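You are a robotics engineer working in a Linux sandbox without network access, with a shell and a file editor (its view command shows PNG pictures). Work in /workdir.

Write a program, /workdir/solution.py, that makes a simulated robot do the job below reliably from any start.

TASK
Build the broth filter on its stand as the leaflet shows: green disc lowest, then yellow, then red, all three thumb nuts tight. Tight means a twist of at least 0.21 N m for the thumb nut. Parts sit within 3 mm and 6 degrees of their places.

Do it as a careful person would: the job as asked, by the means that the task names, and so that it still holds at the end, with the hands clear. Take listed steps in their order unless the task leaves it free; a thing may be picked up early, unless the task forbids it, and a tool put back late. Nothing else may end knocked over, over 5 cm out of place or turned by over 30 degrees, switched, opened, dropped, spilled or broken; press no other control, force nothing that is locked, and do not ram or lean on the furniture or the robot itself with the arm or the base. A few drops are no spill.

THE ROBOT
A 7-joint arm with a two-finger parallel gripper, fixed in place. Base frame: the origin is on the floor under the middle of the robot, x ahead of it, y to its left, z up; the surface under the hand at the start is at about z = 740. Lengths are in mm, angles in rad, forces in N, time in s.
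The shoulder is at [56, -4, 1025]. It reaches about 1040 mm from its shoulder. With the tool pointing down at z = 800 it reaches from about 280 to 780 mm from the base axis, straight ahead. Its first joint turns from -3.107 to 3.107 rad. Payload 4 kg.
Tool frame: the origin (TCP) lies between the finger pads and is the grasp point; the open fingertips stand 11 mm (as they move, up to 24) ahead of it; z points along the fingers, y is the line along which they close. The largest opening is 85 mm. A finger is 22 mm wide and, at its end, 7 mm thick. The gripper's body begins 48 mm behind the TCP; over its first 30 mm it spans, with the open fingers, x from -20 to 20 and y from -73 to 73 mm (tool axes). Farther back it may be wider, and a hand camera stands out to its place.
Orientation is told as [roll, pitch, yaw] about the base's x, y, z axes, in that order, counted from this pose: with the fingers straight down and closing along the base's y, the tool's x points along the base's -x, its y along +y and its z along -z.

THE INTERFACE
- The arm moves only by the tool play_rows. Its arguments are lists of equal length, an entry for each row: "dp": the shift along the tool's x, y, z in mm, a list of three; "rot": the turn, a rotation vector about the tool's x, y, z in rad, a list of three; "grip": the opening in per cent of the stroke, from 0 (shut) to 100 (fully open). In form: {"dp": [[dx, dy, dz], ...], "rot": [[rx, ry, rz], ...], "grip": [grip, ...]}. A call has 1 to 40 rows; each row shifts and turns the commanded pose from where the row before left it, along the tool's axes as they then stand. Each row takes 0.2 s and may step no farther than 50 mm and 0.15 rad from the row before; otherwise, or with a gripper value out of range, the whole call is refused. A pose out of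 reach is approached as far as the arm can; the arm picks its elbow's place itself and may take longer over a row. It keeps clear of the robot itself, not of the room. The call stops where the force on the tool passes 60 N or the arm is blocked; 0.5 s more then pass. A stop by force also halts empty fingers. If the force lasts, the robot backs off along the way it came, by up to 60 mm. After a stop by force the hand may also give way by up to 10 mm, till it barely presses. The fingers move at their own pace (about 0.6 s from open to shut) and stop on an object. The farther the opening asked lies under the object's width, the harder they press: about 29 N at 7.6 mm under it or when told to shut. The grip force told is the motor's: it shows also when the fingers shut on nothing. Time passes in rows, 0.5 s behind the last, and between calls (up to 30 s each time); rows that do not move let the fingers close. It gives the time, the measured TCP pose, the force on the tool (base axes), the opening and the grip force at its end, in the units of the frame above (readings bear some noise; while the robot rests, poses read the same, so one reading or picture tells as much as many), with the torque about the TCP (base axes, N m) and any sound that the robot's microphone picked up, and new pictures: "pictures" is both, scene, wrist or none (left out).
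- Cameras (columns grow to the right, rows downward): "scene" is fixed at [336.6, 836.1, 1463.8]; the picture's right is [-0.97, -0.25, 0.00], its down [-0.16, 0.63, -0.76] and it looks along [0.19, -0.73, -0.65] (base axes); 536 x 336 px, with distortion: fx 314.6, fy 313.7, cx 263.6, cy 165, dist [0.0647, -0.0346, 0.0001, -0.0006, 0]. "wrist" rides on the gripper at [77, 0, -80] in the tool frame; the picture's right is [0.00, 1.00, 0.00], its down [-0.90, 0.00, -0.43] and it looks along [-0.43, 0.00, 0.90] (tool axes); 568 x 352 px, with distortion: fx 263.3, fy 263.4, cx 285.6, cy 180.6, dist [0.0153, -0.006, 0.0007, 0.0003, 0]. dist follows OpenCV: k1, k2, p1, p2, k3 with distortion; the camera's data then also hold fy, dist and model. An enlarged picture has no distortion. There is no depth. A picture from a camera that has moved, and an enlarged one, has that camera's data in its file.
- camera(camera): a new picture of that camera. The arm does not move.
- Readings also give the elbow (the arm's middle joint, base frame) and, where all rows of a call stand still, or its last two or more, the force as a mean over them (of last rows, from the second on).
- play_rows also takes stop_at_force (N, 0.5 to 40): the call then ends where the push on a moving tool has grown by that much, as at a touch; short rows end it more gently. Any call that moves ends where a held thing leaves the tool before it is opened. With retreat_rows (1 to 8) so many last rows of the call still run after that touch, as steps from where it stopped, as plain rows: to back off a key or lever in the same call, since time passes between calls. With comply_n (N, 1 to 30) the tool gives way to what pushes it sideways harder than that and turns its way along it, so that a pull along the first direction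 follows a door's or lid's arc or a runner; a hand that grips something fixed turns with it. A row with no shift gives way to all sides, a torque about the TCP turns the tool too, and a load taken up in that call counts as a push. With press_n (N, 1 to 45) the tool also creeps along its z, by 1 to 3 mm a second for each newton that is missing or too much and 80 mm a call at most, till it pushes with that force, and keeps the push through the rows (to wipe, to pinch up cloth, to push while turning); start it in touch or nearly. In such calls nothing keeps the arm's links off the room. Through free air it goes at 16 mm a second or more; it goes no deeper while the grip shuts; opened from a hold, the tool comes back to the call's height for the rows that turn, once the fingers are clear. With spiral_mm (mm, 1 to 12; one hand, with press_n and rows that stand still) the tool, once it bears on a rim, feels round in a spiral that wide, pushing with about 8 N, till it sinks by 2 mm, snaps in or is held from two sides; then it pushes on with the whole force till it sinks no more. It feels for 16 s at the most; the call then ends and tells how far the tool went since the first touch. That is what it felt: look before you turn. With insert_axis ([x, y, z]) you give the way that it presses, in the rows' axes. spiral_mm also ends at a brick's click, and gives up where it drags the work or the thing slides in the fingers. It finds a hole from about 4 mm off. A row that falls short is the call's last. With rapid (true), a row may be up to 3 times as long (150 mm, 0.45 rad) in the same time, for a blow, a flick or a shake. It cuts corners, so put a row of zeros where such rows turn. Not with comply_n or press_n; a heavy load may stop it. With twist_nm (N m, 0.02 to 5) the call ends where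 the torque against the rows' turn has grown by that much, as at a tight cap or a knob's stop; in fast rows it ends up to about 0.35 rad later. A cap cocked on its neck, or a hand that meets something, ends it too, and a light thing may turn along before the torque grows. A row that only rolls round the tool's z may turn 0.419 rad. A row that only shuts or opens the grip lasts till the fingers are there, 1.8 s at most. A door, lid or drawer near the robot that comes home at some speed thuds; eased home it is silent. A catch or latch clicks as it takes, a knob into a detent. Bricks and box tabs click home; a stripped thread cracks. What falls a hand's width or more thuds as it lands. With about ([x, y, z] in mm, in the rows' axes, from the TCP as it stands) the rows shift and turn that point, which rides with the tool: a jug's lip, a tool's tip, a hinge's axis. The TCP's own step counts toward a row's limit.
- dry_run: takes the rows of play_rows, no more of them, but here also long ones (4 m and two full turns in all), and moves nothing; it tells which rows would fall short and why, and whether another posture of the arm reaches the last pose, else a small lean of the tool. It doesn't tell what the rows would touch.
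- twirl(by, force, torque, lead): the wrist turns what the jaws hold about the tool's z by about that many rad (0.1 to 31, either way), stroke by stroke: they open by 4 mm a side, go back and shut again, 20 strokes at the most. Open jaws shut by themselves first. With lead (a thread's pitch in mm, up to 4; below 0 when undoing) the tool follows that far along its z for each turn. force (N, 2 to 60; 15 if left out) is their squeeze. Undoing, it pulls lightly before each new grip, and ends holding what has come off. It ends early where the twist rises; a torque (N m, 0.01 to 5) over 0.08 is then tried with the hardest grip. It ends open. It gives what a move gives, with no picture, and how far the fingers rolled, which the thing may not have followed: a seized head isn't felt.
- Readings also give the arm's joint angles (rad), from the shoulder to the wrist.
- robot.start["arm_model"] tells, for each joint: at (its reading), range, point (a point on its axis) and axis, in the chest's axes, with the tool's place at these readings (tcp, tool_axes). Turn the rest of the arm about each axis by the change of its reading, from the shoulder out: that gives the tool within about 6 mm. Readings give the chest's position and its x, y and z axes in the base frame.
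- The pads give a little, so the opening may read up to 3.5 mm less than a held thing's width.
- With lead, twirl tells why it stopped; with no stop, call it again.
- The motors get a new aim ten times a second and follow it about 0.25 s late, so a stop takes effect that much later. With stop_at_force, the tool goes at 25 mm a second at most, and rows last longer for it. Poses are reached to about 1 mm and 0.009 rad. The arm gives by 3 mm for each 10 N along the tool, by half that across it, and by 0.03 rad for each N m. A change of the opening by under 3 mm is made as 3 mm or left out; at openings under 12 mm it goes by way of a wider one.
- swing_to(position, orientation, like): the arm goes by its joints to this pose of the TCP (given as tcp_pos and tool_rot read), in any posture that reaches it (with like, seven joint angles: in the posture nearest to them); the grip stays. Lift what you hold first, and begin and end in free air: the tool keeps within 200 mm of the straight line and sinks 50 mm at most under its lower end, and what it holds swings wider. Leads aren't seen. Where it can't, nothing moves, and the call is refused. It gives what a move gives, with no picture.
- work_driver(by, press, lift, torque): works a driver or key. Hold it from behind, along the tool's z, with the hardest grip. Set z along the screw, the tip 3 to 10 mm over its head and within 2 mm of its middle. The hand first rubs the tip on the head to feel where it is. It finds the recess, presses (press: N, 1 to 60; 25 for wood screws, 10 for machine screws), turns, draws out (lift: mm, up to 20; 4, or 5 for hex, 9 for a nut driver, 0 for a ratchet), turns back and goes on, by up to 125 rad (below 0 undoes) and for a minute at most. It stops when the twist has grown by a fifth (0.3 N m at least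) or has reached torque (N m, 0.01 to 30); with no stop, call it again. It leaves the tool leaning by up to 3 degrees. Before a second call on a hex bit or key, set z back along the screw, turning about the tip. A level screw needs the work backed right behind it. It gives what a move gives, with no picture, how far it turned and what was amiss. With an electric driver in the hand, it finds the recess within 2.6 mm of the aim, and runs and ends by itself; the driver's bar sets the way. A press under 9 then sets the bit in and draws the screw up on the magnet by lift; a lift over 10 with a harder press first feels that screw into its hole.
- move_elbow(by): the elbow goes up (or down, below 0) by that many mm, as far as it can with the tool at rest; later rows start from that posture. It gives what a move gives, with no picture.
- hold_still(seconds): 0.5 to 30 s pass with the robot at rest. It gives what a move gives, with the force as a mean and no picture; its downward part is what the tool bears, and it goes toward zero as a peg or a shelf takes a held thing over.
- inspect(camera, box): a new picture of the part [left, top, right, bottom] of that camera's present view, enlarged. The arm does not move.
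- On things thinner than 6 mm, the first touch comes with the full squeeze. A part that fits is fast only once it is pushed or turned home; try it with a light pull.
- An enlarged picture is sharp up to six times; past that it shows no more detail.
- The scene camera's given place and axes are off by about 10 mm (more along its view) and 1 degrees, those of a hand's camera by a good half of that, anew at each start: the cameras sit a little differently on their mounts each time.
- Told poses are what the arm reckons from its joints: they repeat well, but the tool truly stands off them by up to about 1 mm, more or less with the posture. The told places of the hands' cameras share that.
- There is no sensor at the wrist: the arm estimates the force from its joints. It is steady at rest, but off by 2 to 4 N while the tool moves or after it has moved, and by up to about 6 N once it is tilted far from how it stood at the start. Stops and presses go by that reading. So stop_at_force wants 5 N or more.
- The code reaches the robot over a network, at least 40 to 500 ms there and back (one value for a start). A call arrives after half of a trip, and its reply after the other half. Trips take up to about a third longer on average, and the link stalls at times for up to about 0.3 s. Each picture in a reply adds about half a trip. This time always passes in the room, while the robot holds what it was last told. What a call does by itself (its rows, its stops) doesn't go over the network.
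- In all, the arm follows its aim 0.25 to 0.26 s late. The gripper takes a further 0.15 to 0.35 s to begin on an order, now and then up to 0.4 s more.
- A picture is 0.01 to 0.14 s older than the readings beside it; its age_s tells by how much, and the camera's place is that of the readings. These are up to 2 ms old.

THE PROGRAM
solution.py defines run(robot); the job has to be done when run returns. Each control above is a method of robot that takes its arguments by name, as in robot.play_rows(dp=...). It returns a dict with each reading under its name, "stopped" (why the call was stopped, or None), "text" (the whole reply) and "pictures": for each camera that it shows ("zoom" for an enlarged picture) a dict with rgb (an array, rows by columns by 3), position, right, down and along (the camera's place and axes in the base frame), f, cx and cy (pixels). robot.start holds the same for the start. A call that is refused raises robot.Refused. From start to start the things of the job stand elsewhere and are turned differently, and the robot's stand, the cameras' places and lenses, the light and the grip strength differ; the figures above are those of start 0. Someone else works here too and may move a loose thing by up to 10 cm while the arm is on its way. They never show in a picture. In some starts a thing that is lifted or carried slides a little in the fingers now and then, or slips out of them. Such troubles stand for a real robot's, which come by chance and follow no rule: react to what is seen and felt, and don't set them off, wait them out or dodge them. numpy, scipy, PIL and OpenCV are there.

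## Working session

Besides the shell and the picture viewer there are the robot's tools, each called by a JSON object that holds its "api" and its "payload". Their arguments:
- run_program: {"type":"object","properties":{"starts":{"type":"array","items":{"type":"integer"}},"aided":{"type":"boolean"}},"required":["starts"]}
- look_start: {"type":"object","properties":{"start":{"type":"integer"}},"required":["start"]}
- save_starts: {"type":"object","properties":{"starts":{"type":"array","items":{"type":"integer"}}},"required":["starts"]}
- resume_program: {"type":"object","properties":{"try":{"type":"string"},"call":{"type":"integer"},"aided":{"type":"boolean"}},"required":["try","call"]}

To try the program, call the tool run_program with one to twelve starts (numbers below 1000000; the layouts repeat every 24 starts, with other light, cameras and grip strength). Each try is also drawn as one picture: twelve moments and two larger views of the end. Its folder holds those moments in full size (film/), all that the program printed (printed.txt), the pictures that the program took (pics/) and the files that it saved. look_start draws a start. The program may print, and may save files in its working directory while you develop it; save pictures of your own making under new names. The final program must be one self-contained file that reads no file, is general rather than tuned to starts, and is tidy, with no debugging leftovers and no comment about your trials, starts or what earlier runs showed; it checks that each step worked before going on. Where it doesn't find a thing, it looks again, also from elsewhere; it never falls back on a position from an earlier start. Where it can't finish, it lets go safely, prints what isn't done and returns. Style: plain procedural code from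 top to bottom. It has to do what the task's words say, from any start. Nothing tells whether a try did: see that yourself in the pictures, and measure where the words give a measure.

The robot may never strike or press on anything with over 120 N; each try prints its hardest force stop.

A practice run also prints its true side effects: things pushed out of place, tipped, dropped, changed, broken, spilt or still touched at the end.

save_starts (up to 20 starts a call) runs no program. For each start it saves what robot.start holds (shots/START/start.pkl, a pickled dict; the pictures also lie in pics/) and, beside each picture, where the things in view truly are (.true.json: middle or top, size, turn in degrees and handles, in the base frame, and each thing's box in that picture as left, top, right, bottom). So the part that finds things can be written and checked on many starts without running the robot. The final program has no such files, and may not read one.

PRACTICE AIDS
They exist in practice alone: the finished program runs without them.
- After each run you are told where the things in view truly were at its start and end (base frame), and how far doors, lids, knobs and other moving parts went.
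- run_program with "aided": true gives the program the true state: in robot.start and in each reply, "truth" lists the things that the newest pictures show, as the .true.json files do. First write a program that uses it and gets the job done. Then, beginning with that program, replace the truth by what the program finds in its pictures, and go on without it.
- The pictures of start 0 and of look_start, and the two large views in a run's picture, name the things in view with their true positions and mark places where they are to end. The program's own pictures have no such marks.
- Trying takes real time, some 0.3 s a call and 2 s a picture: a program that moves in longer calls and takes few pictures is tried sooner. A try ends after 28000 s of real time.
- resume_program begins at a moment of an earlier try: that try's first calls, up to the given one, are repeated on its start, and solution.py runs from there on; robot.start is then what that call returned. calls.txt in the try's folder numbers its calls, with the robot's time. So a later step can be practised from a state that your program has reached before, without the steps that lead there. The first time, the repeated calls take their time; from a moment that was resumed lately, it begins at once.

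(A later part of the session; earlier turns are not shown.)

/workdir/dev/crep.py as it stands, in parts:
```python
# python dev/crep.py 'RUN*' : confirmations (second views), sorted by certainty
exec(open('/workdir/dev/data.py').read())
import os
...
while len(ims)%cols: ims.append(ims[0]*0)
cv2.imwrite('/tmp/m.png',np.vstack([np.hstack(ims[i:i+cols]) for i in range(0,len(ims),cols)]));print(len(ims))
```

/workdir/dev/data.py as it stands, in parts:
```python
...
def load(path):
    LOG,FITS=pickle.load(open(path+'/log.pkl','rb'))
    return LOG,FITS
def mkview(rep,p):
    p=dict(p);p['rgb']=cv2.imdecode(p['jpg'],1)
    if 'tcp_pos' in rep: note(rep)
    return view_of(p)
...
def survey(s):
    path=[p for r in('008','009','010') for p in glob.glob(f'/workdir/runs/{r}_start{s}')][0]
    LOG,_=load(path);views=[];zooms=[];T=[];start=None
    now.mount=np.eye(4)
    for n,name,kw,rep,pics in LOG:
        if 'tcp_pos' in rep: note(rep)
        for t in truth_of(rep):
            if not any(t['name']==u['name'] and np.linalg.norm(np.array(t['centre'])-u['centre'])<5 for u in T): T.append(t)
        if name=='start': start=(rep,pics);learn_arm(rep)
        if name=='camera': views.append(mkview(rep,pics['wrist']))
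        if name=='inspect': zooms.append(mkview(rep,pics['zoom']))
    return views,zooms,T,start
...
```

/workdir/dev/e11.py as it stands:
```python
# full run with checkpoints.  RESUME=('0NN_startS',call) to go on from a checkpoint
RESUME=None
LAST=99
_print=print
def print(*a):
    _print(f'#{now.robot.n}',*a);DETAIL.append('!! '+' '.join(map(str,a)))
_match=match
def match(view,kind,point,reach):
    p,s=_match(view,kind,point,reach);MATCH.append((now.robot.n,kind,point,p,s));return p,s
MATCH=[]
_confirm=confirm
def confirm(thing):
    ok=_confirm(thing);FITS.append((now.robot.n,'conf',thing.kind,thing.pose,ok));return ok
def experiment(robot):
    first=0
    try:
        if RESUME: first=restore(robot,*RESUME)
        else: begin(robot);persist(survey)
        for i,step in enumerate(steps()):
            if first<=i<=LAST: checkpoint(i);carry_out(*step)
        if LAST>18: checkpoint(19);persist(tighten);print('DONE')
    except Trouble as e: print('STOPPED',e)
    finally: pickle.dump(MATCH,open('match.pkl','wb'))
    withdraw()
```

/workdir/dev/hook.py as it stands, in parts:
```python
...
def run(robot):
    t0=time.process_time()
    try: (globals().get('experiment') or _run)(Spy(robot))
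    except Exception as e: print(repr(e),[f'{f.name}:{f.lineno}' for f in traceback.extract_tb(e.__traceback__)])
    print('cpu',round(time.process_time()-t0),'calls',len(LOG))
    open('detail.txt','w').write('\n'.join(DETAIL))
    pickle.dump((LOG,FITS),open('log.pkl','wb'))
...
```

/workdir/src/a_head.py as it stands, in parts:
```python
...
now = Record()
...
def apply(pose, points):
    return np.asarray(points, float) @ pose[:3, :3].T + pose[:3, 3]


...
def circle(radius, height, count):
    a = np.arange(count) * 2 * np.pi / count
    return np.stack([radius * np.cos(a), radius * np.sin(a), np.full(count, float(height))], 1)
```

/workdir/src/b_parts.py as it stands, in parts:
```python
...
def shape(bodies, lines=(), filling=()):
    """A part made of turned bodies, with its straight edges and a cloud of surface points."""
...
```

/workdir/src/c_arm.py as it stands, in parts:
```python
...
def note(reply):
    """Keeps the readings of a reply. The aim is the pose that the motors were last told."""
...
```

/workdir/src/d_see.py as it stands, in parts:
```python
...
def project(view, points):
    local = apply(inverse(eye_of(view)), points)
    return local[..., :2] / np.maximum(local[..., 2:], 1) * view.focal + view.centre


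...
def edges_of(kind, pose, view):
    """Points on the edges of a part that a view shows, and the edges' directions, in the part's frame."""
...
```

{"api": "run_program", "payload": {"starts": [1,4,5,6,7,11,14,15,17,22], "aided": true}}

```text
start 1: the program ran to its end; ended at 1457 s after 642 calls; force stops 0; side effects: none; picture: runs/035_start1/film.png
truly, at the start (base frame, mm): filter stand middle [389.0, 371.0, 874.0], turned -42.0 degrees; steel beaker middle [338.0, 533.0, 781.0], turned -44.0 degrees; funnel plate middle [431.0, 84.0, 753.0], turned -147.0 degrees; seal ring middle [236.0, 477.0, 749.0], turned 165.0 degrees; fine filter disc middle [120.0, 572.0, 753.0], turned 69.0 degrees; seal ring middle [253.0, 293.0, 749.0], turned 122.0 degrees; medium filter disc middle [88.0, 426.0, 753.0], turned 124.0 degrees; seal ring middle [-13.0, 511.0, 749.0], turned -47.0 degrees; coarse filter disc middle [394.0, 731.0, 753.0], turned -160.0 degrees; seal ring middle [479.0, 533.0, 749.0], turned 51.0 degrees; filter hopper middle [581.0, 248.0, 769.0], turned -48.0 degrees; long sleeve middle [613.0, -36.0, 794.0], turned -44.0 degrees; thick washer middle [768.0, 78.0, 744.0], turned 153.0 degrees; long sleeve middle [652.0, 4.0, 794.0], turned -44.0 degrees; thick washer middle [543.0, 388.0, 744.0], turned 177.0 degrees; long sleeve middle [690.0, 44.0, 794.0], turned -44.0 degrees
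truly, at the end (base frame, mm): filter stand middle [377.0, 372.0, 874.0], turned -46.0 degrees; steel beaker middle [366.0, 361.0, 799.0], turned 1.0 degrees; funnel plate middle [379.0, 375.0, 862.0], turned -46.0 degrees; seal ring middle [364.0, 362.0, 905.0], turned 140.0 degrees; fine filter disc middle [364.0, 362.0, 891.0], turned 124.0 degrees; seal ring middle [365.0, 362.0, 876.0], turned 150.0 degrees; medium filter disc middle [365.0, 363.0, 920.0], turned 138.0 degrees; seal ring middle [365.0, 362.0, 934.0], turned -53.0 degrees; coarse filter disc middle [365.0, 362.0, 949.0], turned 122.0 degrees; seal ring middle [366.0, 361.0, 963.0], turned 30.0 degrees; filter hopper middle [379.0, 374.0, 993.0], turned -46.0 degrees; long sleeve middle [421.0, 414.0, 806.0], turned 56.0 degrees; thick washer middle [384.0, 287.0, 990.0], turned 82.0 degrees; long sleeve middle [293.0, 381.0, 806.0], turned -129.0 degrees; thick washer middle [293.0, 381.0, 990.0], turned 150.0 degrees; long sleeve middle [385.0, 288.0, 806.0], turned -40.0 degrees
#294 ring: the ring is not in the fingers
#342 hopper: the hopper did not go down to its seat
#485 nut: the stand is not where it was
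#638 DONE
#642 cpu 153 calls 643

start 4: the program ran to its end; ended at 1258 s after 537 calls; force stops 0; side effects: none; picture: runs/035_start4/film.png
truly, at the start (base frame, mm): filter stand middle [387.0, 256.0, 874.0], turned -142.0 degrees; steel beaker middle [421.0, 442.0, 781.0], turned 57.0 degrees; funnel plate middle [504.0, 87.0, 753.0], turned -45.0 degrees; seal ring middle [196.0, 310.0, 749.0], turned 123.0 degrees; fine filter disc middle [160.0, 583.0, 753.0], turned -135.0 degrees; seal ring middle [228.0, 510.0, 749.0], turned -53.0 degrees; medium filter disc middle [113.0, 401.0, 753.0], turned -56.0 degrees; seal ring middle [35.0, 482.0, 749.0], turned -37.0 degrees; coarse filter disc middle [293.0, 412.0, 753.0], turned -52.0 degrees; seal ring middle [371.0, 658.0, 749.0], turned 172.0 degrees; filter hopper middle [615.0, 214.0, 769.0], turned -49.0 degrees; long sleeve middle [671.0, -39.0, 794.0], turned -46.0 degrees; thick washer middle [347.0, 105.0, 744.0], turned 99.0 degrees; long sleeve middle [710.0, 0.0, 794.0], turned -46.0 degrees; thick washer middle [551.0, -48.0, 744.0], turned -176.0 degrees; long sleeve middle [749.0, 38.0, 794.0], turned -46.0 degrees
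truly, at the end (base frame, mm): filter stand middle [387.0, 256.0, 874.0], turned -142.0 degrees; steel beaker middle [378.0, 268.0, 799.0], turned 10.0 degrees; funnel plate middle [385.0, 286.0, 862.0], turned -22.0 degrees; seal ring middle [378.0, 269.0, 963.0], turned 103.0 degrees; fine filter disc middle [377.0, 268.0, 891.0], turned -107.0 degrees; seal ring middle [377.0, 268.0, 905.0], turned -93.0 degrees; medium filter disc middle [377.0, 269.0, 920.0], turned -128.0 degrees; seal ring middle [377.0, 269.0, 876.0], turned -57.0 degrees; coarse filter disc middle [378.0, 269.0, 949.0], turned -44.0 degrees; seal ring middle [377.0, 269.0, 934.0], turned 100.0 degrees; filter hopper middle [386.0, 287.0, 994.0], turned -22.0 degrees; thick washer middle [425.0, 208.0, 990.0], turned 57.0 degrees; long sleeve middle [406.0, 339.0, 806.0], turned 65.0 degrees; thick washer middle [407.0, 339.0, 991.0], turned -118.0 degrees; long sleeve middle [303.0, 258.0, 806.0], turned -11.0 degrees; thick washer middle [303.0, 259.0, 990.0], turned 149.0 degrees
#157 ring: the ring is not where it was
#535 DONE
#537 cpu 129 calls 538

start 5: the program ran to its end; ended at 25 s after 23 calls; force stops 0; side effects: none; picture: runs/035_start5/film.png
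truly, at the start (base frame, mm): filter stand middle [297.0, 470.0, 874.0], turned 131.0 degrees; steel beaker middle [355.0, 656.0, 781.0], turned 29.0 degrees; funnel plate middle [370.0, 150.0, 753.0], turned -176.0 degrees; seal ring middle [165.0, 381.0, 749.0], turned -43.0 degrees; fine filter disc middle [88.0, 637.0, 753.0], turned -44.0 degrees; seal ring middle [159.0, 564.0, 749.0], turned -50.0 degrees; medium filter disc middle [84.0, 460.0, 753.0], turned -159.0 degrees; seal ring middle [5.0, 577.0, 749.0], turned -137.0 degrees; coarse filter disc middle [258.0, 290.0, 753.0], turned 164.0 degrees; seal ring middle [191.0, 748.0, 749.0], turned 143.0 degrees; filter hopper middle [555.0, 293.0, 769.0], turned -49.0 degrees; long sleeve middle [581.0, 22.0, 794.0], turned -49.0 degrees; thick washer middle [667.0, 171.0, 744.0], turned -147.0 degrees; long sleeve middle [623.0, 59.0, 794.0], turned -49.0 degrees; thick washer middle [825.0, 162.0, 744.0], turned -97.0 degrees; long sleeve middle [664.0, 95.0, 794.0], turned -49.0 degrees
truly, at the end (base frame, mm): filter stand middle [297.0, 470.0, 874.0], turned 131.0 degrees; steel beaker middle [355.0, 656.0, 781.0], turned 29.0 degrees; funnel plate middle [370.0, 150.0, 753.0], turned -176.0 degrees; seal ring middle [165.0, 381.0, 749.0], turned -43.0 degrees; fine filter disc middle [88.0, 637.0, 753.0], turned -44.0 degrees; seal ring middle [159.0, 564.0, 749.0], turned -50.0 degrees; medium filter disc middle [84.0, 460.0, 753.0], turned -159.0 degrees; seal ring middle [5.0, 577.0, 749.0], turned -137.0 degrees; coarse filter disc middle [258.0, 290.0, 753.0], turned 164.0 degrees; seal ring middle [191.0, 748.0, 749.0], turned 143.0 degrees; filter hopper middle [555.0, 293.0, 769.0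], turned -49.0 degrees; long sleeve middle [581.0, 22.0, 794.0], turned -49.0 degrees; thick washer middle [667.0, 171.0, 744.0], turned -147.0 degrees; long sleeve middle [623.0, 59.0, 794.0], turned -49.0 degrees; thick washer middle [825.0, 162.0, 744.0], turned -97.0 degrees; long sleeve middle [664.0, 95.0, 794.0], turned -49.0 degrees
#7 the arm fell short
#10 the arm fell short
#13 STOPPED the arm fell short
#15 cpu 3 calls 16

start 6: the program ran to its end; ended at 1033 s after 543 calls; force stops 0; side effects: none; picture: runs/035_start6/film.png
truly, at the start (base frame, mm): filter stand middle [324.0, 415.0, 874.0], turned -45.0 degrees; steel beaker middle [43.0, 430.0, 781.0], turned -48.0 degrees; funnel plate middle [397.0, 195.0, 753.0], turned -43.0 degrees; seal ring middle [191.0, 281.0, 749.0], turned 112.0 degrees; fine filter disc middle [70.0, 691.0, 753.0], turned -39.0 degrees; seal ring middle [235.0, 607.0, 749.0], turned -66.0 degrees; medium filter disc middle [372.0, 575.0, 753.0], turned -164.0 degrees; seal ring middle [-71.0, 594.0, 749.0], turned -42.0 degrees; coarse filter disc middle [160.0, 496.0, 753.0], turned 52.0 degrees; seal ring middle [308.0, 709.0, 749.0], turned 48.0 degrees; filter hopper middle [525.0, 331.0, 769.0], turned -46.0 degrees; long sleeve middle [538.0, 52.0, 794.0], turned -46.0 degrees; thick washer middle [741.0, 173.0, 744.0], turned -27.0 degrees; long sleeve middle [578.0, 90.0, 794.0], turned -46.0 degrees; thick washer middle [668.0, 110.0, 744.0], turned 128.0 degrees; long sleeve middle [618.0, 128.0, 794.0], turned -46.0 degrees
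truly, at the end (base frame, mm): filter stand middle [324.0, 415.0, 874.0], turned -45.0 degrees; steel beaker middle [314.0, 405.0, 799.0], turned -33.0 degrees; funnel plate middle [294.0, 410.0, 862.0], turned 74.0 degrees; seal ring middle [312.0, 404.0, 876.0], turned 2.0 degrees; fine filter disc middle [312.0, 404.0, 891.0], turned 105.0 degrees; seal ring middle [336.0, 425.0, 957.0], turned 21.0 degrees; medium filter disc middle [329.0, 418.0, 915.0], turned -117.0 degrees; seal ring middle [-70.0, 596.0, 749.0], turned -43.0 degrees; coarse filter disc middle [334.0, 423.0, 943.0], turned 20.0 degrees; seal ring middle [332.0, 421.0, 929.0], turned 148.0 degrees; filter hopper middle [125.0, 583.0, 769.0], turned -15.0 degrees; long sleeve middle [368.0, 457.0, 806.0], turned 128.0 degrees; thick washer middle [741.0, 173.0, 744.0], turned -27.0 degrees; long sleeve middle [240.0, 424.0, 806.0], turned -26.0 degrees; thick washer middle [668.0, 110.0, 744.0], turned 128.0 degrees; long sleeve middle [332.0, 331.0, 806.0], turned -156.0 degrees
#169 funnel: the funnel is not in the fingers
#235 ring: the ring is not in the fingers
#255 ring: the ring is not in the fingers
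#383 hopper: the hopper did not go down to its seat
#400 hopper: the hopper did not go down to its seat
#432 hopper: the hopper did not go down to its seat
#450 hopper: the hopper did not go down to its seat
#482 hopper: the hopper did not go down to its seat
#500 hopper: the hopper did not go down to its seat
#532 hopper: the hopper did not go down to its seat
#532 STOPPED the hopper could not be put in place
#542 cpu 159 calls 543

start 7: the program ran to its end; ended at 1433 s after 609 calls; force stops 0; side effects: none; picture: runs/035_start7/film.png
truly, at the start (base frame, mm): filter stand middle [504.0, 369.0, 874.0], turned -118.0 degrees; steel beaker middle [479.0, 577.0, 781.0], turned 135.0 degrees; funnel plate middle [545.0, 114.0, 753.0], turned 45.0 degrees; seal ring middle [181.0, 381.0, 749.0], turned 49.0 degrees; fine filter disc middle [196.0, 611.0, 753.0], turned -45.0 degrees; seal ring middle [239.0, 515.0, 749.0], turned -50.0 degrees; medium filter disc middle [316.0, 430.0, 753.0], turned 154.0 degrees; seal ring middle [71.0, 506.0, 749.0], turned -48.0 degrees; coarse filter disc middle [392.0, 246.0, 753.0], turned 145.0 degrees; seal ring middle [319.0, 631.0, 749.0], turned 51.0 degrees; filter hopper middle [665.0, 243.0, 769.0], turned -46.0 degrees; long sleeve middle [692.0, -18.0, 794.0], turned -49.0 degrees; thick washer middle [697.0, 81.0, 756.0], turned -39.0 degrees; long sleeve middle [733.0, 18.0, 794.0], turned -49.0 degrees; thick washer middle [566.0, -21.0, 744.0], turned 167.0 degrees; long sleeve middle [775.0, 54.0, 794.0], turned -49.0 degrees
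truly, at the end (base frame, mm): filter stand middle [504.0, 377.0, 874.0], turned -121.0 degrees; steel beaker middle [491.0, 385.0, 799.0], turned -46.0 degrees; funnel plate middle [474.0, 376.0, 862.0], turned 119.0 degrees; seal ring middle [491.0, 386.0, 876.0], turned 70.0 degrees; seal ring middle [492.0, 385.0, 934.0], turned -99.0 degrees; seal ring middle [492.0, 386.0, 905.0], turned -96.0 degrees; coarse filter disc middle [492.0, 386.0, 949.0], turned 154.0 degrees; seal ring middle [491.0, 385.0, 963.0], turned -1.0 degrees; filter hopper middle [491.0, 404.0, 993.0], turned -1.0 degrees; long sleeve middle [556.0, 345.0, 806.0], turned -108.0 degrees; thick washer middle [492.0, 461.0, 990.0], turned 82.0 degrees; long sleeve middle [492.0, 461.0, 806.0], turned -129.0 degrees; thick washer middle [556.0, 346.0, 990.0], turned 123.0 degrees; long sleeve middle [425.0, 348.0, 806.0], turned -38.0 degrees; thick washer middle [424.0, 348.0, 990.0], turned -70.0 degrees; thumb nut middle [492.0, 460.0, 1002.0], turned -32.0 degrees
#110 sleeve: the sleeve did not go down to its seat
#136 sleeve: the sleeve did not go down to its seat
#454 nut: the stand is not where it was
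#499 nut: the nut is not in the fingers
#607 DONE
#609 cpu 133 calls 610

start 11: the program ran to its end; ended at 897 s after 374 calls; force stops 0; side effects: none; picture: runs/035_start11/film.png
truly, at the start (base frame, mm): filter stand middle [489.0, 293.0, 874.0], turned -39.0 degrees; steel beaker middle [564.0, 465.0, 781.0], turned -64.0 degrees; funnel plate middle [510.0, 21.0, 753.0], turned -48.0 degrees; seal ring middle [381.0, 143.0, 749.0], turned -31.0 degrees; fine filter disc middle [254.0, 609.0, 753.0], turned -49.0 degrees; seal ring middle [328.0, 405.0, 749.0], turned -41.0 degrees; medium filter disc middle [181.0, 349.0, 753.0], turned -47.0 degrees; seal ring middle [109.0, 454.0, 749.0], turned -39.0 degrees; coarse filter disc middle [255.0, 268.0, 753.0], turned -145.0 degrees; seal ring middle [427.0, 580.0, 749.0], turned -180.0 degrees; filter hopper middle [669.0, 195.0, 769.0], turned -43.0 degrees; long sleeve middle [690.0, -118.0, 794.0], turned -50.0 degrees; thick washer middle [621.0, 82.0, 744.0], turned -51.0 degrees; long sleeve middle [732.0, -83.0, 794.0], turned -50.0 degrees; thick washer middle [636.0, -107.0, 751.0], turned -33.0 degrees; long sleeve middle [774.0, -47.0, 794.0], turned -50.0 degrees
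truly, at the end (base frame, mm): filter stand middle [489.0, 293.0, 874.0], turned -39.0 degrees; steel beaker middle [480.0, 281.0, 799.0], turned 97.0 degrees; funnel plate middle [492.0, 296.0, 862.0], turned -39.0 degrees; seal ring middle [479.0, 281.0, 876.0], turned -68.0 degrees; seal ring middle [479.0, 282.0, 934.0], turned -69.0 degrees; seal ring middle [480.0, 281.0, 905.0], turned -138.0 degrees; coarse filter disc middle [479.0, 281.0, 948.0], turned -154.0 degrees; seal ring middle [479.0, 281.0, 963.0], turned -129.0 degrees; filter hopper middle [491.0, 295.0, 993.0], turned -39.0 degrees; long sleeve middle [527.0, 340.0, 806.0], turned -96.0 degrees; thick washer middle [527.0, 339.0, 990.0], turned -45.0 degrees; long sleeve middle [405.0, 293.0, 806.0], turned -106.0 degrees; thick washer middle [636.0, -107.0, 751.0], turned -33.0 degrees; long sleeve middle [506.0, 209.0, 806.0], turned 133.0 degrees; thick washer middle [666.0, -198.0, 744.0], turned 97.0 degrees; thumb nut middle [562.0, -94.0, 748.0], turned 154.0 degrees
#306 washer: the washer cannot be reached as it lies
#316 washer: the washer cannot be reached as it lies
#327 washer: the washer cannot be reached as it lies
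#338 washer: the washer cannot be reached as it lies
#349 washer: the washer cannot be reached as it lies
#360 washer: the washer cannot be reached as it lies
#371 washer: the washer cannot be reached as it lies
#371 STOPPED the washer could not be put in place
#374 cpu 115 calls 375

start 14: the program ran to its end; ended at 31 s after 25 calls; force stops 0; side effects: none; picture: runs/035_start14/film.png
truly, at the start (base frame, mm): filter stand middle [376.0, 410.0, 874.0], turned 41.0 degrees; steel beaker middle [398.0, 641.0, 781.0], turned 110.0 degrees; funnel plate middle [414.0, 159.0, 753.0], turned -165.0 degrees; seal ring middle [185.0, 427.0, 749.0], turned -132.0 degrees; fine filter disc middle [61.0, 621.0, 753.0], turned -30.0 degrees; seal ring middle [259.0, 534.0, 749.0], turned -79.0 degrees; medium filter disc middle [36.0, 463.0, 753.0], turned -42.0 degrees; seal ring middle [-42.0, 554.0, 749.0], turned 124.0 degrees; coarse filter disc middle [229.0, 314.0, 753.0], turned -165.0 degrees; seal ring middle [308.0, 718.0, 749.0], turned -130.0 degrees; filter hopper middle [531.0, 303.0, 769.0], turned -45.0 degrees; long sleeve middle [623.0, 10.0, 794.0], turned -44.0 degrees; thick washer middle [312.0, 246.0, 744.0], turned -177.0 degrees; long sleeve middle [662.0, 49.0, 794.0], turned -44.0 degrees; thick washer middle [777.0, 171.0, 744.0], turned -146.0 degrees; long sleeve middle [700.0, 89.0, 794.0], turned -44.0 degrees
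truly, at the end (base frame, mm): filter stand middle [376.0, 410.0, 874.0], turned 41.0 degrees; steel beaker middle [398.0, 641.0, 781.0], turned 110.0 degrees; funnel plate middle [414.0, 159.0, 753.0], turned -165.0 degrees; seal ring middle [185.0, 427.0, 749.0], turned -132.0 degrees; fine filter disc middle [61.0, 621.0, 753.0], turned -30.0 degrees; seal ring middle [259.0, 534.0, 749.0], turned -79.0 degrees; medium filter disc middle [36.0, 463.0, 753.0], turned -42.0 degrees; seal ring middle [-42.0, 554.0, 749.0], turned 124.0 degrees; coarse filter disc middle [229.0, 314.0, 753.0], turned -165.0 degrees; seal ring middle [308.0, 718.0, 749.0], turned -130.0 degrees; filter hopper middle [531.0, 303.0, 769.0], turned -45.0 degrees; long sleeve middle [623.0, 10.0, 794.0], turned -44.0 degrees; thick washer middle [312.0, 246.0, 744.0], turned -177.0 degrees; long sleeve middle [662.0, 49.0, 794.0], turned -44.0 degrees; thick washer middle [777.0, 171.0, 744.0], turned -146.0 degrees; long sleeve middle [700.0, 89.0, 794.0], turned -44.0 degrees
#9 the arm fell short
#12 the arm fell short
#15 STOPPED the arm fell short
#17 cpu 4 calls 18

start 15: the program ran to its end; ended at 1179 s after 785 calls; force stops 0; side effects: none; picture: runs/035_start15/film.png
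truly, at the start (base frame, mm): filter stand middle [418.0, 442.0, 874.0], turned -38.0 degrees; steel beaker middle [393.0, 687.0, 781.0], turned -148.0 degrees; funnel plate middle [462.0, 190.0, 753.0], turned 44.0 degrees; seal ring middle [184.0, 414.0, 749.0], turned 149.0 degrees; fine filter disc middle [84.0, 641.0, 753.0], turned -37.0 degrees; seal ring middle [248.0, 564.0, 749.0], turned -24.0 degrees; medium filter disc middle [102.0, 513.0, 753.0], turned -46.0 degrees; seal ring middle [-4.0, 581.0, 749.0], turned -54.0 degrees; coarse filter disc middle [289.0, 322.0, 753.0], turned 54.0 degrees; seal ring middle [277.0, 743.0, 749.0], turned 119.0 degrees; filter hopper middle [591.0, 318.0, 769.0], turned -44.0 degrees; long sleeve middle [634.0, 50.0, 794.0], turned -45.0 degrees; thick washer middle [624.0, 185.0, 756.0], turned -85.0 degrees; long sleeve middle [672.0, 89.0, 794.0], turned -45.0 degrees; thick washer middle [799.0, 118.0, 744.0], turned 8.0 degrees; long sleeve middle [711.0, 128.0, 794.0], turned -45.0 degrees
truly, at the end (base frame, mm): filter stand middle [418.0, 442.0, 874.0], turned -38.0 degrees; steel beaker middle [393.0, 687.0, 781.0], turned -148.0 degrees; funnel plate middle [462.0, 190.0, 753.0], turned 44.0 degrees; seal ring middle [184.0, 414.0, 749.0], turned 149.0 degrees; fine filter disc middle [84.0, 641.0, 753.0], turned -37.0 degrees; seal ring middle [248.0, 564.0, 749.0], turned -24.0 degrees; medium filter disc middle [102.0, 513.0, 753.0], turned -46.0 degrees; seal ring middle [-4.0, 581.0, 749.0], turned -54.0 degrees; coarse filter disc middle [289.0, 322.0, 753.0], turned 54.0 degrees; seal ring middle [277.0, 743.0, 749.0], turned 119.0 degrees; filter hopper middle [591.0, 318.0, 769.0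], turned -44.0 degrees; long sleeve middle [455.0, 491.0, 806.0], turned 102.0 degrees; thick washer middle [624.0, 185.0, 756.0], turned -86.0 degrees; long sleeve middle [333.0, 440.0, 806.0], turned -92.0 degrees; thick washer middle [799.0, 118.0, 744.0], turned 8.0 degrees; long sleeve middle [744.0, 202.0, 748.0], turned 15.0 degrees
#111 sleeve: the sleeve is not in the fingers
#266 sleeve: no sleeve was found
#318 sleeve: the sleeve is not in the fingers
#464 sleeve: no sleeve was found
#612 sleeve: no sleeve was found
#629 sleeve: the sleeve is not where it was
#782 sleeve: no sleeve was found
#782 STOPPED the sleeve could not be put in place
#785 cpu 305 calls 786

start 17: the program ran to its end; ended at 970 s after 507 calls; force stops 0; side effects: none; picture: runs/035_start17/film.png
truly, at the start (base frame, mm): filter stand middle [486.0, -94.0, 874.0], turned -91.0 degrees; steel beaker middle [653.0, -12.0, 781.0], turned 1.0 degrees; funnel plate middle [338.0, -337.0, 753.0], turned 165.0 degrees; seal ring middle [325.0, -93.0, 749.0], turned -171.0 degrees; fine filter disc middle [472.0, 230.0, 753.0], turned 153.0 degrees; seal ring middle [455.0, 89.0, 749.0], turned 155.0 degrees; medium filter disc middle [330.0, 128.0, 753.0], turned 90.0 degrees; seal ring middle [316.0, 262.0, 749.0], turned -99.0 degrees; coarse filter disc middle [298.0, 18.0, 753.0], turned -91.0 degrees; seal ring middle [595.0, 208.0, 749.0], turned -118.0 degrees; filter hopper middle [537.0, -354.0, 769.0], turned -76.0 degrees; long sleeve middle [385.0, -568.0, 794.0], turned -89.0 degrees; thick washer middle [369.0, -172.0, 744.0], turned 169.0 degrees; long sleeve middle [440.0, -567.0, 794.0], turned -89.0 degrees; thick washer middle [408.0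, -456.0, 751.0], turned 166.0 degrees; long sleeve middle [494.0, -567.0, 794.0], turned -89.0 degrees
truly, at the end (base frame, mm): filter stand middle [486.0, -94.0, 874.0], turned -91.0 degrees; steel beaker middle [653.0, -12.0, 781.0], turned 1.0 degrees; funnel plate middle [338.0, -337.0, 753.0], turned 165.0 degrees; seal ring middle [325.0, -93.0, 749.0], turned -171.0 degrees; fine filter disc middle [472.0, 230.0, 753.0], turned 153.0 degrees; medium filter disc middle [330.0, 128.0, 753.0], turned 90.0 degrees; seal ring middle [316.0, 262.0, 749.0], turned -99.0 degrees; coarse filter disc middle [298.0, 18.0, 753.0], turned -91.0 degrees; seal ring middle [595.0, 208.0, 749.0], turned -118.0 degrees; filter hopper middle [537.0, -354.0, 769.0], turned -76.0 degrees; long sleeve middle [361.0, -523.0, 760.0], turned 38.0 degrees; thick washer middle [369.0, -172.0, 744.0], turned 169.0 degrees; long sleeve middle [547.0, -96.0, 806.0], turned 29.0 degrees; thick washer middle [408.0, -456.0, 751.0], turned 166.0 degrees; long sleeve middle [435.0, -27.0, 806.0], turned -71.0 degrees; thick washer middle [312.0, -652.0, 744.0], turned 38.0 degrees
#99 sleeve: the sleeve is not in the fingers
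#303 sleeve: no sleeve was found
#457 sleeve: no sleeve was found
#485 sleeve: the sleeve is not where it was
#494 sleeve: the sleeve cannot be reached as it lies
#498 sleeve: the sleeve cannot be reached as it lies
#502 sleeve: the sleeve cannot be reached as it lies
#505 sleeve: the sleeve cannot be reached as it lies
#505 STOPPED the sleeve could not be put in place
#507 cpu 191 calls 508

start 22: the program ran to its end; ended at 1271 s after 589 calls; force stops 0; side effects: none; picture: runs/035_start22/film.png
truly, at the start (base frame, mm): filter stand middle [459.0, 288.0, 874.0], turned -44.0 degrees; steel beaker middle [553.0, 459.0, 781.0], turned 138.0 degrees; funnel plate middle [527.0, 50.0, 753.0], turned 138.0 degrees; seal ring middle [288.0, 239.0, 749.0], turned -129.0 degrees; fine filter disc middle [266.0, 591.0, 753.0], turned -24.0 degrees; seal ring middle [246.0, 437.0, 749.0], turned -139.0 degrees; medium filter disc middle [192.0, 330.0, 753.0], turned 133.0 degrees; seal ring middle [124.0, 496.0, 749.0], turned -159.0 degrees; coarse filter disc middle [338.0, 383.0, 753.0], turned -36.0 degrees; seal ring middle [382.0, 503.0, 749.0], turned -117.0 degrees; filter hopper middle [644.0, 179.0, 769.0], turned -40.0 degrees; long sleeve middle [720.0, -75.0, 794.0], turned -45.0 degrees; thick washer middle [565.0, -86.0, 744.0], turned 169.0 degrees; long sleeve middle [759.0, -35.0, 794.0], turned -45.0 degrees; thick washer middle [667.0, -176.0, 744.0], turned 67.0 degrees; long sleeve middle [798.0, 4.0, 794.0], turned -45.0 degrees
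truly, at the end (base frame, mm): filter stand middle [456.0, 289.0, 874.0], turned -46.0 degrees; steel beaker middle [446.0, 278.0, 799.0], turned -128.0 degrees; funnel plate middle [427.0, 284.0, 862.0], turned 74.0 degrees; seal ring middle [446.0, 279.0, 876.0], turned 177.0 degrees; seal ring middle [446.0, 279.0, 905.0], turned 103.0 degrees; seal ring middle [446.0, 279.0, 934.0], turned -169.0 degrees; coarse filter disc middle [446.0, 279.0, 948.0], turned -92.0 degrees; seal ring middle [445.0, 279.0, 963.0], turned -105.0 degrees; filter hopper middle [458.0, 292.0, 993.0], turned -46.0 degrees; long sleeve middle [499.0, 331.0, 806.0], turned 54.0 degrees; thick washer middle [499.0, 331.0, 990.0], turned -128.0 degrees; long sleeve middle [372.0, 300.0, 806.0], turned -130.0 degrees; thick washer middle [371.0, 299.0, 990.0], turned -59.0 degrees; long sleeve middle [464.0, 205.0, 806.0], turned 137.0 degrees; thick washer middle [463.0, 205.0, 991.0], turned -53.0 degrees; thumb nut middle [372.0, 299.0, 1002.0], turned 48.0 degrees
#448 nut: the nut is not where it was
#585 DONE
#589 cpu 133 calls 590
```

```bash
cd /workdir
cut -c1-260 runs/035_start5/detail.txt | head -8; cut -c1-260 runs/035_start14/detail.txt | sed -n 4,7p; for s in 1 6 7 15 17; do echo "--- $s"; grep -B3 "not in the fingers" runs/035_start$s/detail.txt | grep -v "^--" | cut -c1-230; done
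```

```text
   #1 t1.4 play_rows n4  p[206.6, 432.8, 1140.3] F[-0.9, -1.0, 0.1] g85.3 q3=0.0 
   #2 t7.7 swing_to n0  p[134.6, 423.0, 1140.7] F[0.5, -0.5, 0.8] g85.3 q3=-0.005 
   #3 t8.4 play_rows n1  p[134.4, 423.0, 1140.6] F[0.7, -0.7, 0.8] g85.3 q3=-0.005 mean force: [0.74, -0.7, 0.76]
   #5 t11.7 play_rows n5  p[-15.5, 423.3, 1139.7] F[1.3, -0.5, -0.3] g85.3 q3=-0.211 
   #7 t17.3 play_rows n5  p[-92.9, 401.6, 1139.6] F[1.1, -1.3, -0.3] g85.3 q3=0.817 out of reach, approached as far as the arm can: row 3 (row 3: the arm would meet the robot's body; short by 12.0 mm and 0.035 rad)
   REFUSED swing_toit found no way there; nothing moved
!! the arm fell short
   #8 t18.1 play_rows n1  p[-92.8, 401.4, 1160.7] F[0.7, -0.1, -1.3] g85.3 q3=0.761 
   #5 t12.6 play_rows n5  p[134.0, 423.0, 1140.1] F[-0.3, -0.3, 0.2] g85.1 q3=-0.18 
   #7 t16.0 play_rows n5  p[-14.2, 423.8, 1140.2] F[-0.4, -1.0, -1.0] g85.1 q3=-0.365 
   #9 t22.2 play_rows n5  p[-95.9, 400.4, 1140.2] F[-1.0, 0.5, -0.7] g85.1 q3=0.836 out of reach, approached as far as the arm can: row 3 (row 3: the arm would meet the robot's body; short by 9.0 mm and 0.017 rad)
   REFUSED swing_toit found no way there; nothing moved
--- 1
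   #292 t576.6 play_rows n4 {'stop_at_force': 9} p[447.8, 553.3, 775.6] F[-1.4, 0.6, 1.5] g21.6 q3=-0.024 
   #293 t577.9 play_rows n1  p[447.6, 552.8, 776.7] F[-0.9, -0.7, 1.7] g6.0 q3=-0.026 mean force: [-1.18, -0.46, 1.52]
   #294 t579.3 play_rows n4  p[447.8, 553.4, 811.3] F[-2.2, 0.1, -0.5] g0.0 q3=-0.028 stopped in row 4: the held thing left the tool; the commanded pose is now the measured one
!! ring: the ring is not in the fingers
--- 6
   #167 t347.8 play_rows n6 {'stop_at_force': 9} p[384.3, 181.0, 767.8] F[-0.9, 0.7, -0.1] g85.2 q3=0.229 
   #168 t349.6 play_rows n1  p[384.3, 180.9, 767.9] F[-1.2, 0.7, 0.6] g71.5 q3=0.229 mean force: [-0.97, 0.72, 0.04]
   #169 t351.1 play_rows n4  p[384.1, 180.6, 802.2] F[-1.4, 0.4, -0.7] g60.7 q3=0.278 stopped in row 4: the held thing left the tool; the commanded pose is now the measured one
!! funnel: the funnel is not in the fingers
   #233 t465.7 play_rows n4 {'stop_at_force': 9} p[-33.6, 588.3, 775.9] F[-1.2, 0.7, 1.5] g22.3 q3=-0.162 
   #234 t467.0 play_rows n1  p[-33.6, 588.2, 775.9] F[-1.2, 0.7, 1.6] g6.0 q3=-0.162 mean force: [-1.16, 0.72, 1.52]
   #235 t468.4 play_rows n4  p[-33.8, 588.3, 811.6] F[0.3, 0.6, 1.6] g0.0 q3=-0.148 stopped in row 4: the held thing left the tool; the commanded pose is now the measured one
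!! ring: the ring is not in the fingers
   #253 t494.1 play_rows n1  p[336.0, 386.4, 945.6] F[0.8, 0.0, 1.2] g4.3 q3=-0.155 
   #254 t494.9 play_rows n1  p[337.0, 386.3, 938.2] F[2.4, 1.3, 3.3] g4.8 q3=-0.155 
   #255 t496.2 play_rows n6 {'stop_at_force': 8} p[335.7, 386.1, 928.5] F[0.3, -1.0, 3.5] g0.0 q3=-0.155 stopped in row 5: the held thing left the tool; the commanded pose is now the measured one
!! ring: the ring is not in the fingers
--- 7
   fit#498 nut q0.29 e0.63 at [596.2, 158.0, 764.5] moved [0.0, 0.2, 0.2] turn [-0.2, -0.5, 0.0]
   fit#498 nut q0.28 e0.35 at [597.5, 160.8, 779.3] moved [-0.1, -0.0, -0.1] turn [-0.0, -0.0, -0.0]
   #499 t1123.5 play_rows n4  p[600.0, 148.1, 782.4] F[-1.5, -5.1, 13.6] g0.0 q3=-0.635 
!! nut: the nut is not in the fingers
--- 15
   fit#110 sleeve q0.18 e0.33 at [720.1, 102.0, 798.8] moved [0.2, -0.4, 0.3] turn [-0.3, -0.1, 0.0]
   fit#110 sleeve q0.18 e0.20 at [709.8, 130.6, 787.9] moved [-0.1, -0.0, 0.1] turn [-0.0, -0.0, -0.0]
   #111 t254.5 play_rows n26  p[659.1, 147.8, 931.9] F[0.4, -1.5, 1.7] g0.0 q3=0.082 stopped in row 6: the held thing left the tool; the commanded pose is now the measured one
!! sleeve: the sleeve is not in the fingers
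   fit#316 sleeve q0.20 e0.23 at [727.7, 135.0, 762.3] moved [0.1, -0.0, 0.0] turn [0.0, 0.0, 0.0]
   #317 t542.3 play_rows n11 {'stop_at_force': 9} p[679.4, 182.9, 782.2] F[-1.0, -0.4, 1.6] g40.0 q3=0.218 
   #318 t543.8 play_rows n1  p[679.2, 183.1, 782.2] F[-1.0, -0.5, 1.6] g0.0 q3=0.218 mean force: [-1.03, -0.44, 1.59]
!! sleeve: the sleeve is not in the fingers
--- 17
   fit#98 sleeve q0.40 e0.55 at [384.3, -569.2, 786.3] moved [0.0, 0.1, -0.0] turn [0.0, -0.1, 0.1]
   fit#98 sleeve q0.34 e0.47 at [384.2, -569.4, 786.9] moved [0.1, 0.1, -0.0] turn [-0.0, -0.0, -0.0]
   #99 t229.9 play_rows n40  p[376.0, -563.7, 1007.4] F[-0.5, 0.5, -0.5] g0.0 q3=0.175 stopped in row 5: the held thing left the tool; the commanded pose is now the measured one
!! sleeve: the sleeve is not in the fingers
```

```bash
cd /workdir && cat > dev/pics.py <<'EOF'
# python dev/pics.py cols scale RUNdir:n[:kinds] ... : picture at or before call n, with the last fits drawn
exec(open('/workdir/dev/data.py').read())
cols=int(sys.argv[1]);sc=float(sys.argv[2]);ims=[];cache={}
for a in sys.argv[3:]:
    a=a.split(':');run=a[0] if '_' in a[0] else run.split('_')[0]+'_start'+a[0] if a[0] else run;n=int(a[1])
    if run not in cache: cache={run:load('/workdir/runs/'+run)}
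    LOG,FITS=cache[run];v=None
    for m,name,kw,rep,pics in LOG:
        if 'tcp_pos' in rep: note(rep)
        if pics and m<=n: last=(m,rep,pics,now.pose,now.gap)
    m,rep,pics,now.pose,now.gap=last
    v=mkview(rep,list(pics.values())[-1]);k=sc*min(568/v.rgb.shape[1],352/v.rgb.shape[0]);im=cv2.resize(v.rgb[...,::-1],None,fx=k,fy=k,interpolation=cv2.INTER_AREA);im=(255*(im/255.)**0.7).astype('u1')
    for kind in {f[1] for f in FITS if f[0]==m and f[1]!='conf'}:
        f=[f for f in FITS if f[1]==kind and f[0]==m][-1];now.mount=f[5]
        P,_=edges_of(kind,f[3],v)
        for u in project(v,apply(f[3],P))[::2]: cv2.circle(im,tuple(np.round((u+.5)*k-.5).astype(int).tolist()),0 if sc<.9 else 1,(0,0,255) if kind!='red' else (0,255,0),-1)
    cv2.putText(im,run.split('start')[1]+':'+str(m),(5,16),0,.5,(0,255,255),1)
    c=np.zeros((int(352*sc)+1,int(568*sc)+1,3),'u1');c[:im.shape[0],:im.shape[1]]=im[:c.shape[0],:c.shape[1]];ims.append(c)
while len(ims)%cols: ims.append(ims[0]*0)
cv2.imwrite('/tmp/m.png',np.vstack([np.hstack(ims[i:i+cols]) for i in range(0,len(ims),cols)]))
EOF
python dev/pics.py 4 0.75 035_start1:291 :297 6:166 :172 :232 :238 :252 :260 7:494 :498 :502 15:106 :110 :316 17:98 :485; sed -n '/#248 /,/== 9/p' runs/035_start6/detail.txt | cut -c1-150 | grep -v "fit#2[5-9][0-9] stand" | head -60
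```

```text
   #248 t490.4 play_rows n1  p[345.6, 393.1, 962.4] F[0.7, -0.5, -1.1] g4.3 q3=-0.15 
   fit#249 ring q0.25 e0.14 at [308.0, 403.2, 928.6] moved [0.3, -0.1, -0.0] turn [0.0, 0.0, -0.0]
   fit#249 ring q0.24 e0.15 at [307.7, 402.6, 931.8] moved [-0.1, -0.0, 0.1] turn [0.1, -0.0, -0.0]
   fit#249 ring q0.23 e0.27 at [313.2, 418.7, 923.8] moved [0.3, -0.0, 0.1] turn [0.2, -0.0, -0.0]
   fit#249 ring q0.25 e0.15 at [307.6, 402.7, 931.8] moved [-0.0, 0.1, -0.0] turn [0.2, -0.1, -0.0]
   fit#249 ring q0.24 e0.28 at [313.3, 418.7, 923.8] moved [0.2, -0.0, 0.0] turn [0.1, 0.0, -0.0]
   fit#249 ring q0.24 e0.16 at [307.5, 402.6, 931.7] moved [-0.1, -0.1, -0.1] turn [0.0, 0.0, -0.0]
   fit#249 green q0.20 e0.30 at [304.5, 403.0, 878.0] moved [-0.1, 0.0, 0.0] turn [0.0, 0.0, 0.0]
   #250 t491.8 play_rows n1  p[341.7, 393.1, 958.7] F[0.0, -0.6, -0.4] g4.3 q3=-0.15 
   fit#251 ring q0.24 e0.12 at [303.5, 402.6, 928.1] moved [-0.1, 0.0, 0.0] turn [0.0, 0.0, 0.0]
   fit#251 ring q0.25 e0.17 at [304.8, 407.1, 929.0] moved [0.0, 0.2, 0.2] turn [0.1, -0.0, -0.0]
   fit#251 ring q0.25 e0.31 at [305.7, 409.9, 920.9] moved [-0.2, 0.1, 0.0] turn [-0.2, 0.1, -0.0]
   fit#251 ring q0.25 e0.17 at [304.8, 407.1, 929.0] moved [0.1, 0.0, 0.1] turn [0.0, -0.0, -0.0]
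   fit#251 ring q0.26 e0.31 at [305.6, 409.8, 920.8] moved [-0.1, -0.0, -0.1] turn [-0.2, 0.0, 0.0]
   fit#251 ring q0.26 e0.17 at [304.9, 407.1, 929.1] moved [0.0, 0.0, 0.1] turn [0.0, 0.0, 0.0]
   fit#251 green q0.30 e0.34 at [298.7, 400.1, 878.0] moved [-0.7, 0.2, 0.0] turn [0.0, 0.0, 0.0]
   #252 t493.3 play_rows n1  p[335.9, 385.7, 959.1] F[0.8, 0.8, -0.5] g4.3 q3=-0.154 
   #253 t494.1 play_rows n1  p[336.0, 386.4, 945.6] F[0.8, 0.0, 1.2] g4.3 q3=-0.155 
   #254 t494.9 play_rows n1  p[337.0, 386.3, 938.2] F[2.4, 1.3, 3.3] g4.8 q3=-0.155 
   #255 t496.2 play_rows n6 {'stop_at_force': 8} p[335.7, 386.1, 928.5] F[0.3, -1.0, 3.5] g0.0 q3=-0.155 stopped in row 5: the held thing left the too
!! ring: the ring is not in the fingers
   #256 t497.5 play_rows n1  p[335.5, 385.9, 928.5] F[0.2, -0.8, 1.0] g7.9 q3=-0.155 mean force: [0.29, -0.82, 1.29]
   #257 t499.3 play_rows n6  p[335.6, 385.8, 1052.6] F[1.5, 1.7, -0.2] g7.9 q3=-0.173 heard: thud
   #258 t504.1 play_rows n20  p[293.2, 411.1, 1130.0] F[-0.3, 1.1, 1.4] g7.9 q3=0.298 
   #260 t507.3 play_rows n12  p[287.6, 397.4, 1131.0] F[0.1, 0.5, 0.6] g7.9 q3=0.033 
   #262 t509.7 play_rows n8  p[267.9, 346.6, 1119.5] F[0.9, 1.4, 1.9] g7.9 q3=-0.01 
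   #264 t514.1 play_rows n18  p[311.3, 399.9, 1130.5] F[1.1, -0.1, 0.1] g7.9 q3=-0.133 
   #266 t523.8 play_rows n34  p[306.3, 417.6, 1071.5] F[1.1, 0.6, 0.9] g7.9 q3=0.859 
   fit#267 ring q0.39 e0.45 at [312.0, 404.9, 896.5] moved [-0.1, -0.0, 0.2] turn [-0.8, -0.9, 0.0]
== 8 call 267 t 523.8
   #268 t529.1 swing_to n0  p[306.7, 417.0, 1071.5] F[1.0, 0.2, 0.6] g7.9 q3=0.012 
   #269 t534.1 play_rows n22  p[371.3, 575.4, 821.3] F[0.1, 0.8, 1.4] g85.2 q3=-0.374 
   fit#270 yellow q0.67 e0.74 at [371.3, 575.7, 740.0] moved [-0.2, 0.0, 0.0] turn [0.0, 0.0, 0.0]
   #271 t535.6 play_rows n3  p[370.9, 575.7, 788.8] F[-0.7, 0.1, 1.5] g85.2 q3=-0.363 
   fit#272 yellow q0.59 e0.75 at [371.4, 575.6, 740.0] moved [0.1, -0.1, 0.0] turn [0.0, 0.0, 0.0]
   #273 t537.7 play_rows n6 {'stop_at_force': 9} p[371.4, 575.7, 767.0] F[-1.1, 0.2, 0.2] g85.2 q3=-0.356 
   #274 t539.4 play_rows n1  p[371.4, 575.8, 767.4] F[-1.2, 0.1, 0.5] g71.3 q3=-0.356 mean force: [-1.15, 0.14, 0.39]
   #275 t540.8 play_rows n4  p[371.3, 575.9, 802.8] F[-0.9, -0.5, -0.4] g71.3 q3=-0.363 
   fit#276 yellow q0.54 e0.70 at [370.3, 576.3, 775.4] moved [-1.0, 0.5, 0.0] turn [0.0, 0.0, 0.0]
   fit#276 yellow q0.65 e0.72 at [370.1, 576.1, 775.2] moved [-0.2, -0.1, -0.2] turn [-0.6, 0.3, -0.0]
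   fit#276 yellow q0.65 e0.72 at [370.1, 576.1, 775.1] moved [0.2, 0.3, 0.2] turn [0.1, -0.1, -0.0]
   fit#276 yellow q0.65 e0.72 at [370.1, 576.1, 775.2] moved [-0.0, -0.0, -0.0] turn [-0.1, 0.0, -0.0]
   fit#276 yellow q0.65 e0.72 at [370.1, 576.1, 775.1] moved [0.0, 0.0, 0.0] turn [0.0, -0.0, -0.0]
   fit#276 yellow q0.61 e0.70 at [370.2, 576.5, 775.6] moved [0.1, 0.2, 0.4] turn [0.0, 0.0, 0.0]
   #277 t546.5 play_rows n17  p[314.1, 404.5, 965.3] F[0.0, 1.1, 0.6] g71.3 q3=-0.599 
   fit#278 yellow q0.33 e0.58 at [313.0, 404.4, 938.0] moved [0.1, 0.1, -0.1] turn [-0.0, 0.0, 0.0]
   fit#278 yellow q0.57 e0.63 at [313.2, 405.2, 938.1] moved [0.4, 0.1, 0.1] turn [-0.0, 0.0, -0.0]
   fit#278 yellow q0.55 e0.64 at [313.3, 405.1, 937.9] moved [0.0, 0.3, 0.5] turn [0.3, -0.1, 0.0]
   fit#278 yellow q0.58 e0.64 at [313.2, 405.2, 938.2] moved [0.0, 0.1, 0.1] turn [0.0, -0.1, 0.0]
   fit#278 yellow q0.58 e0.64 at [313.2, 405.2, 938.1] moved [-0.0, 0.1, 0.2] turn [0.2, -0.1, 0.0]
   fit#278 yellow q0.58 e0.64 at [313.2, 405.2, 938.2] moved [0.0, 0.0, 0.0] turn [-0.0, 0.0, 0.0]
   fit#278 ring q0.28 e0.38 at [315.7, 407.4, 896.3] moved [0.1, 0.0, 0.0] turn [0.0, 0.0, 0.0]
   #279 t547.9 play_rows n1  p[316.3, 406.6, 953.0] F[0.8, -0.5, 0.5] g71.3 q3=-0.592 
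   #280 t548.7 play_rows n1  p[316.1, 405.9, 945.3] F[1.3, -0.7, 0.2] g71.3 q3=-0.588 
   #281 t550.5 play_rows n6 {'stop_at_force': 8} p[316.5, 406.2, 932.0] F[0.8, 0.2, 0.7] g71.3 q3=-0.581 
   #282 t551.8 play_rows n1  p[316.1, 406.5, 932.3] F[1.6, 0.0, 0.6] g85.2 q3=-0.578 mean force: [1.41, 0.14, 0.69]
   #283 t553.0 play_rows n3  p[316.6, 406.6, 971.5] F[0.6, -0.7, 0.3] g85.2 q3=-0.593 
   fit#284 yellow q0.31 e0.51 at [316.0, 407.3, 906.7] moved [0.4, -0.6, -0.3] turn [-1.3, 0.2, 0.0]
== 9 call 284 t 553.0
```

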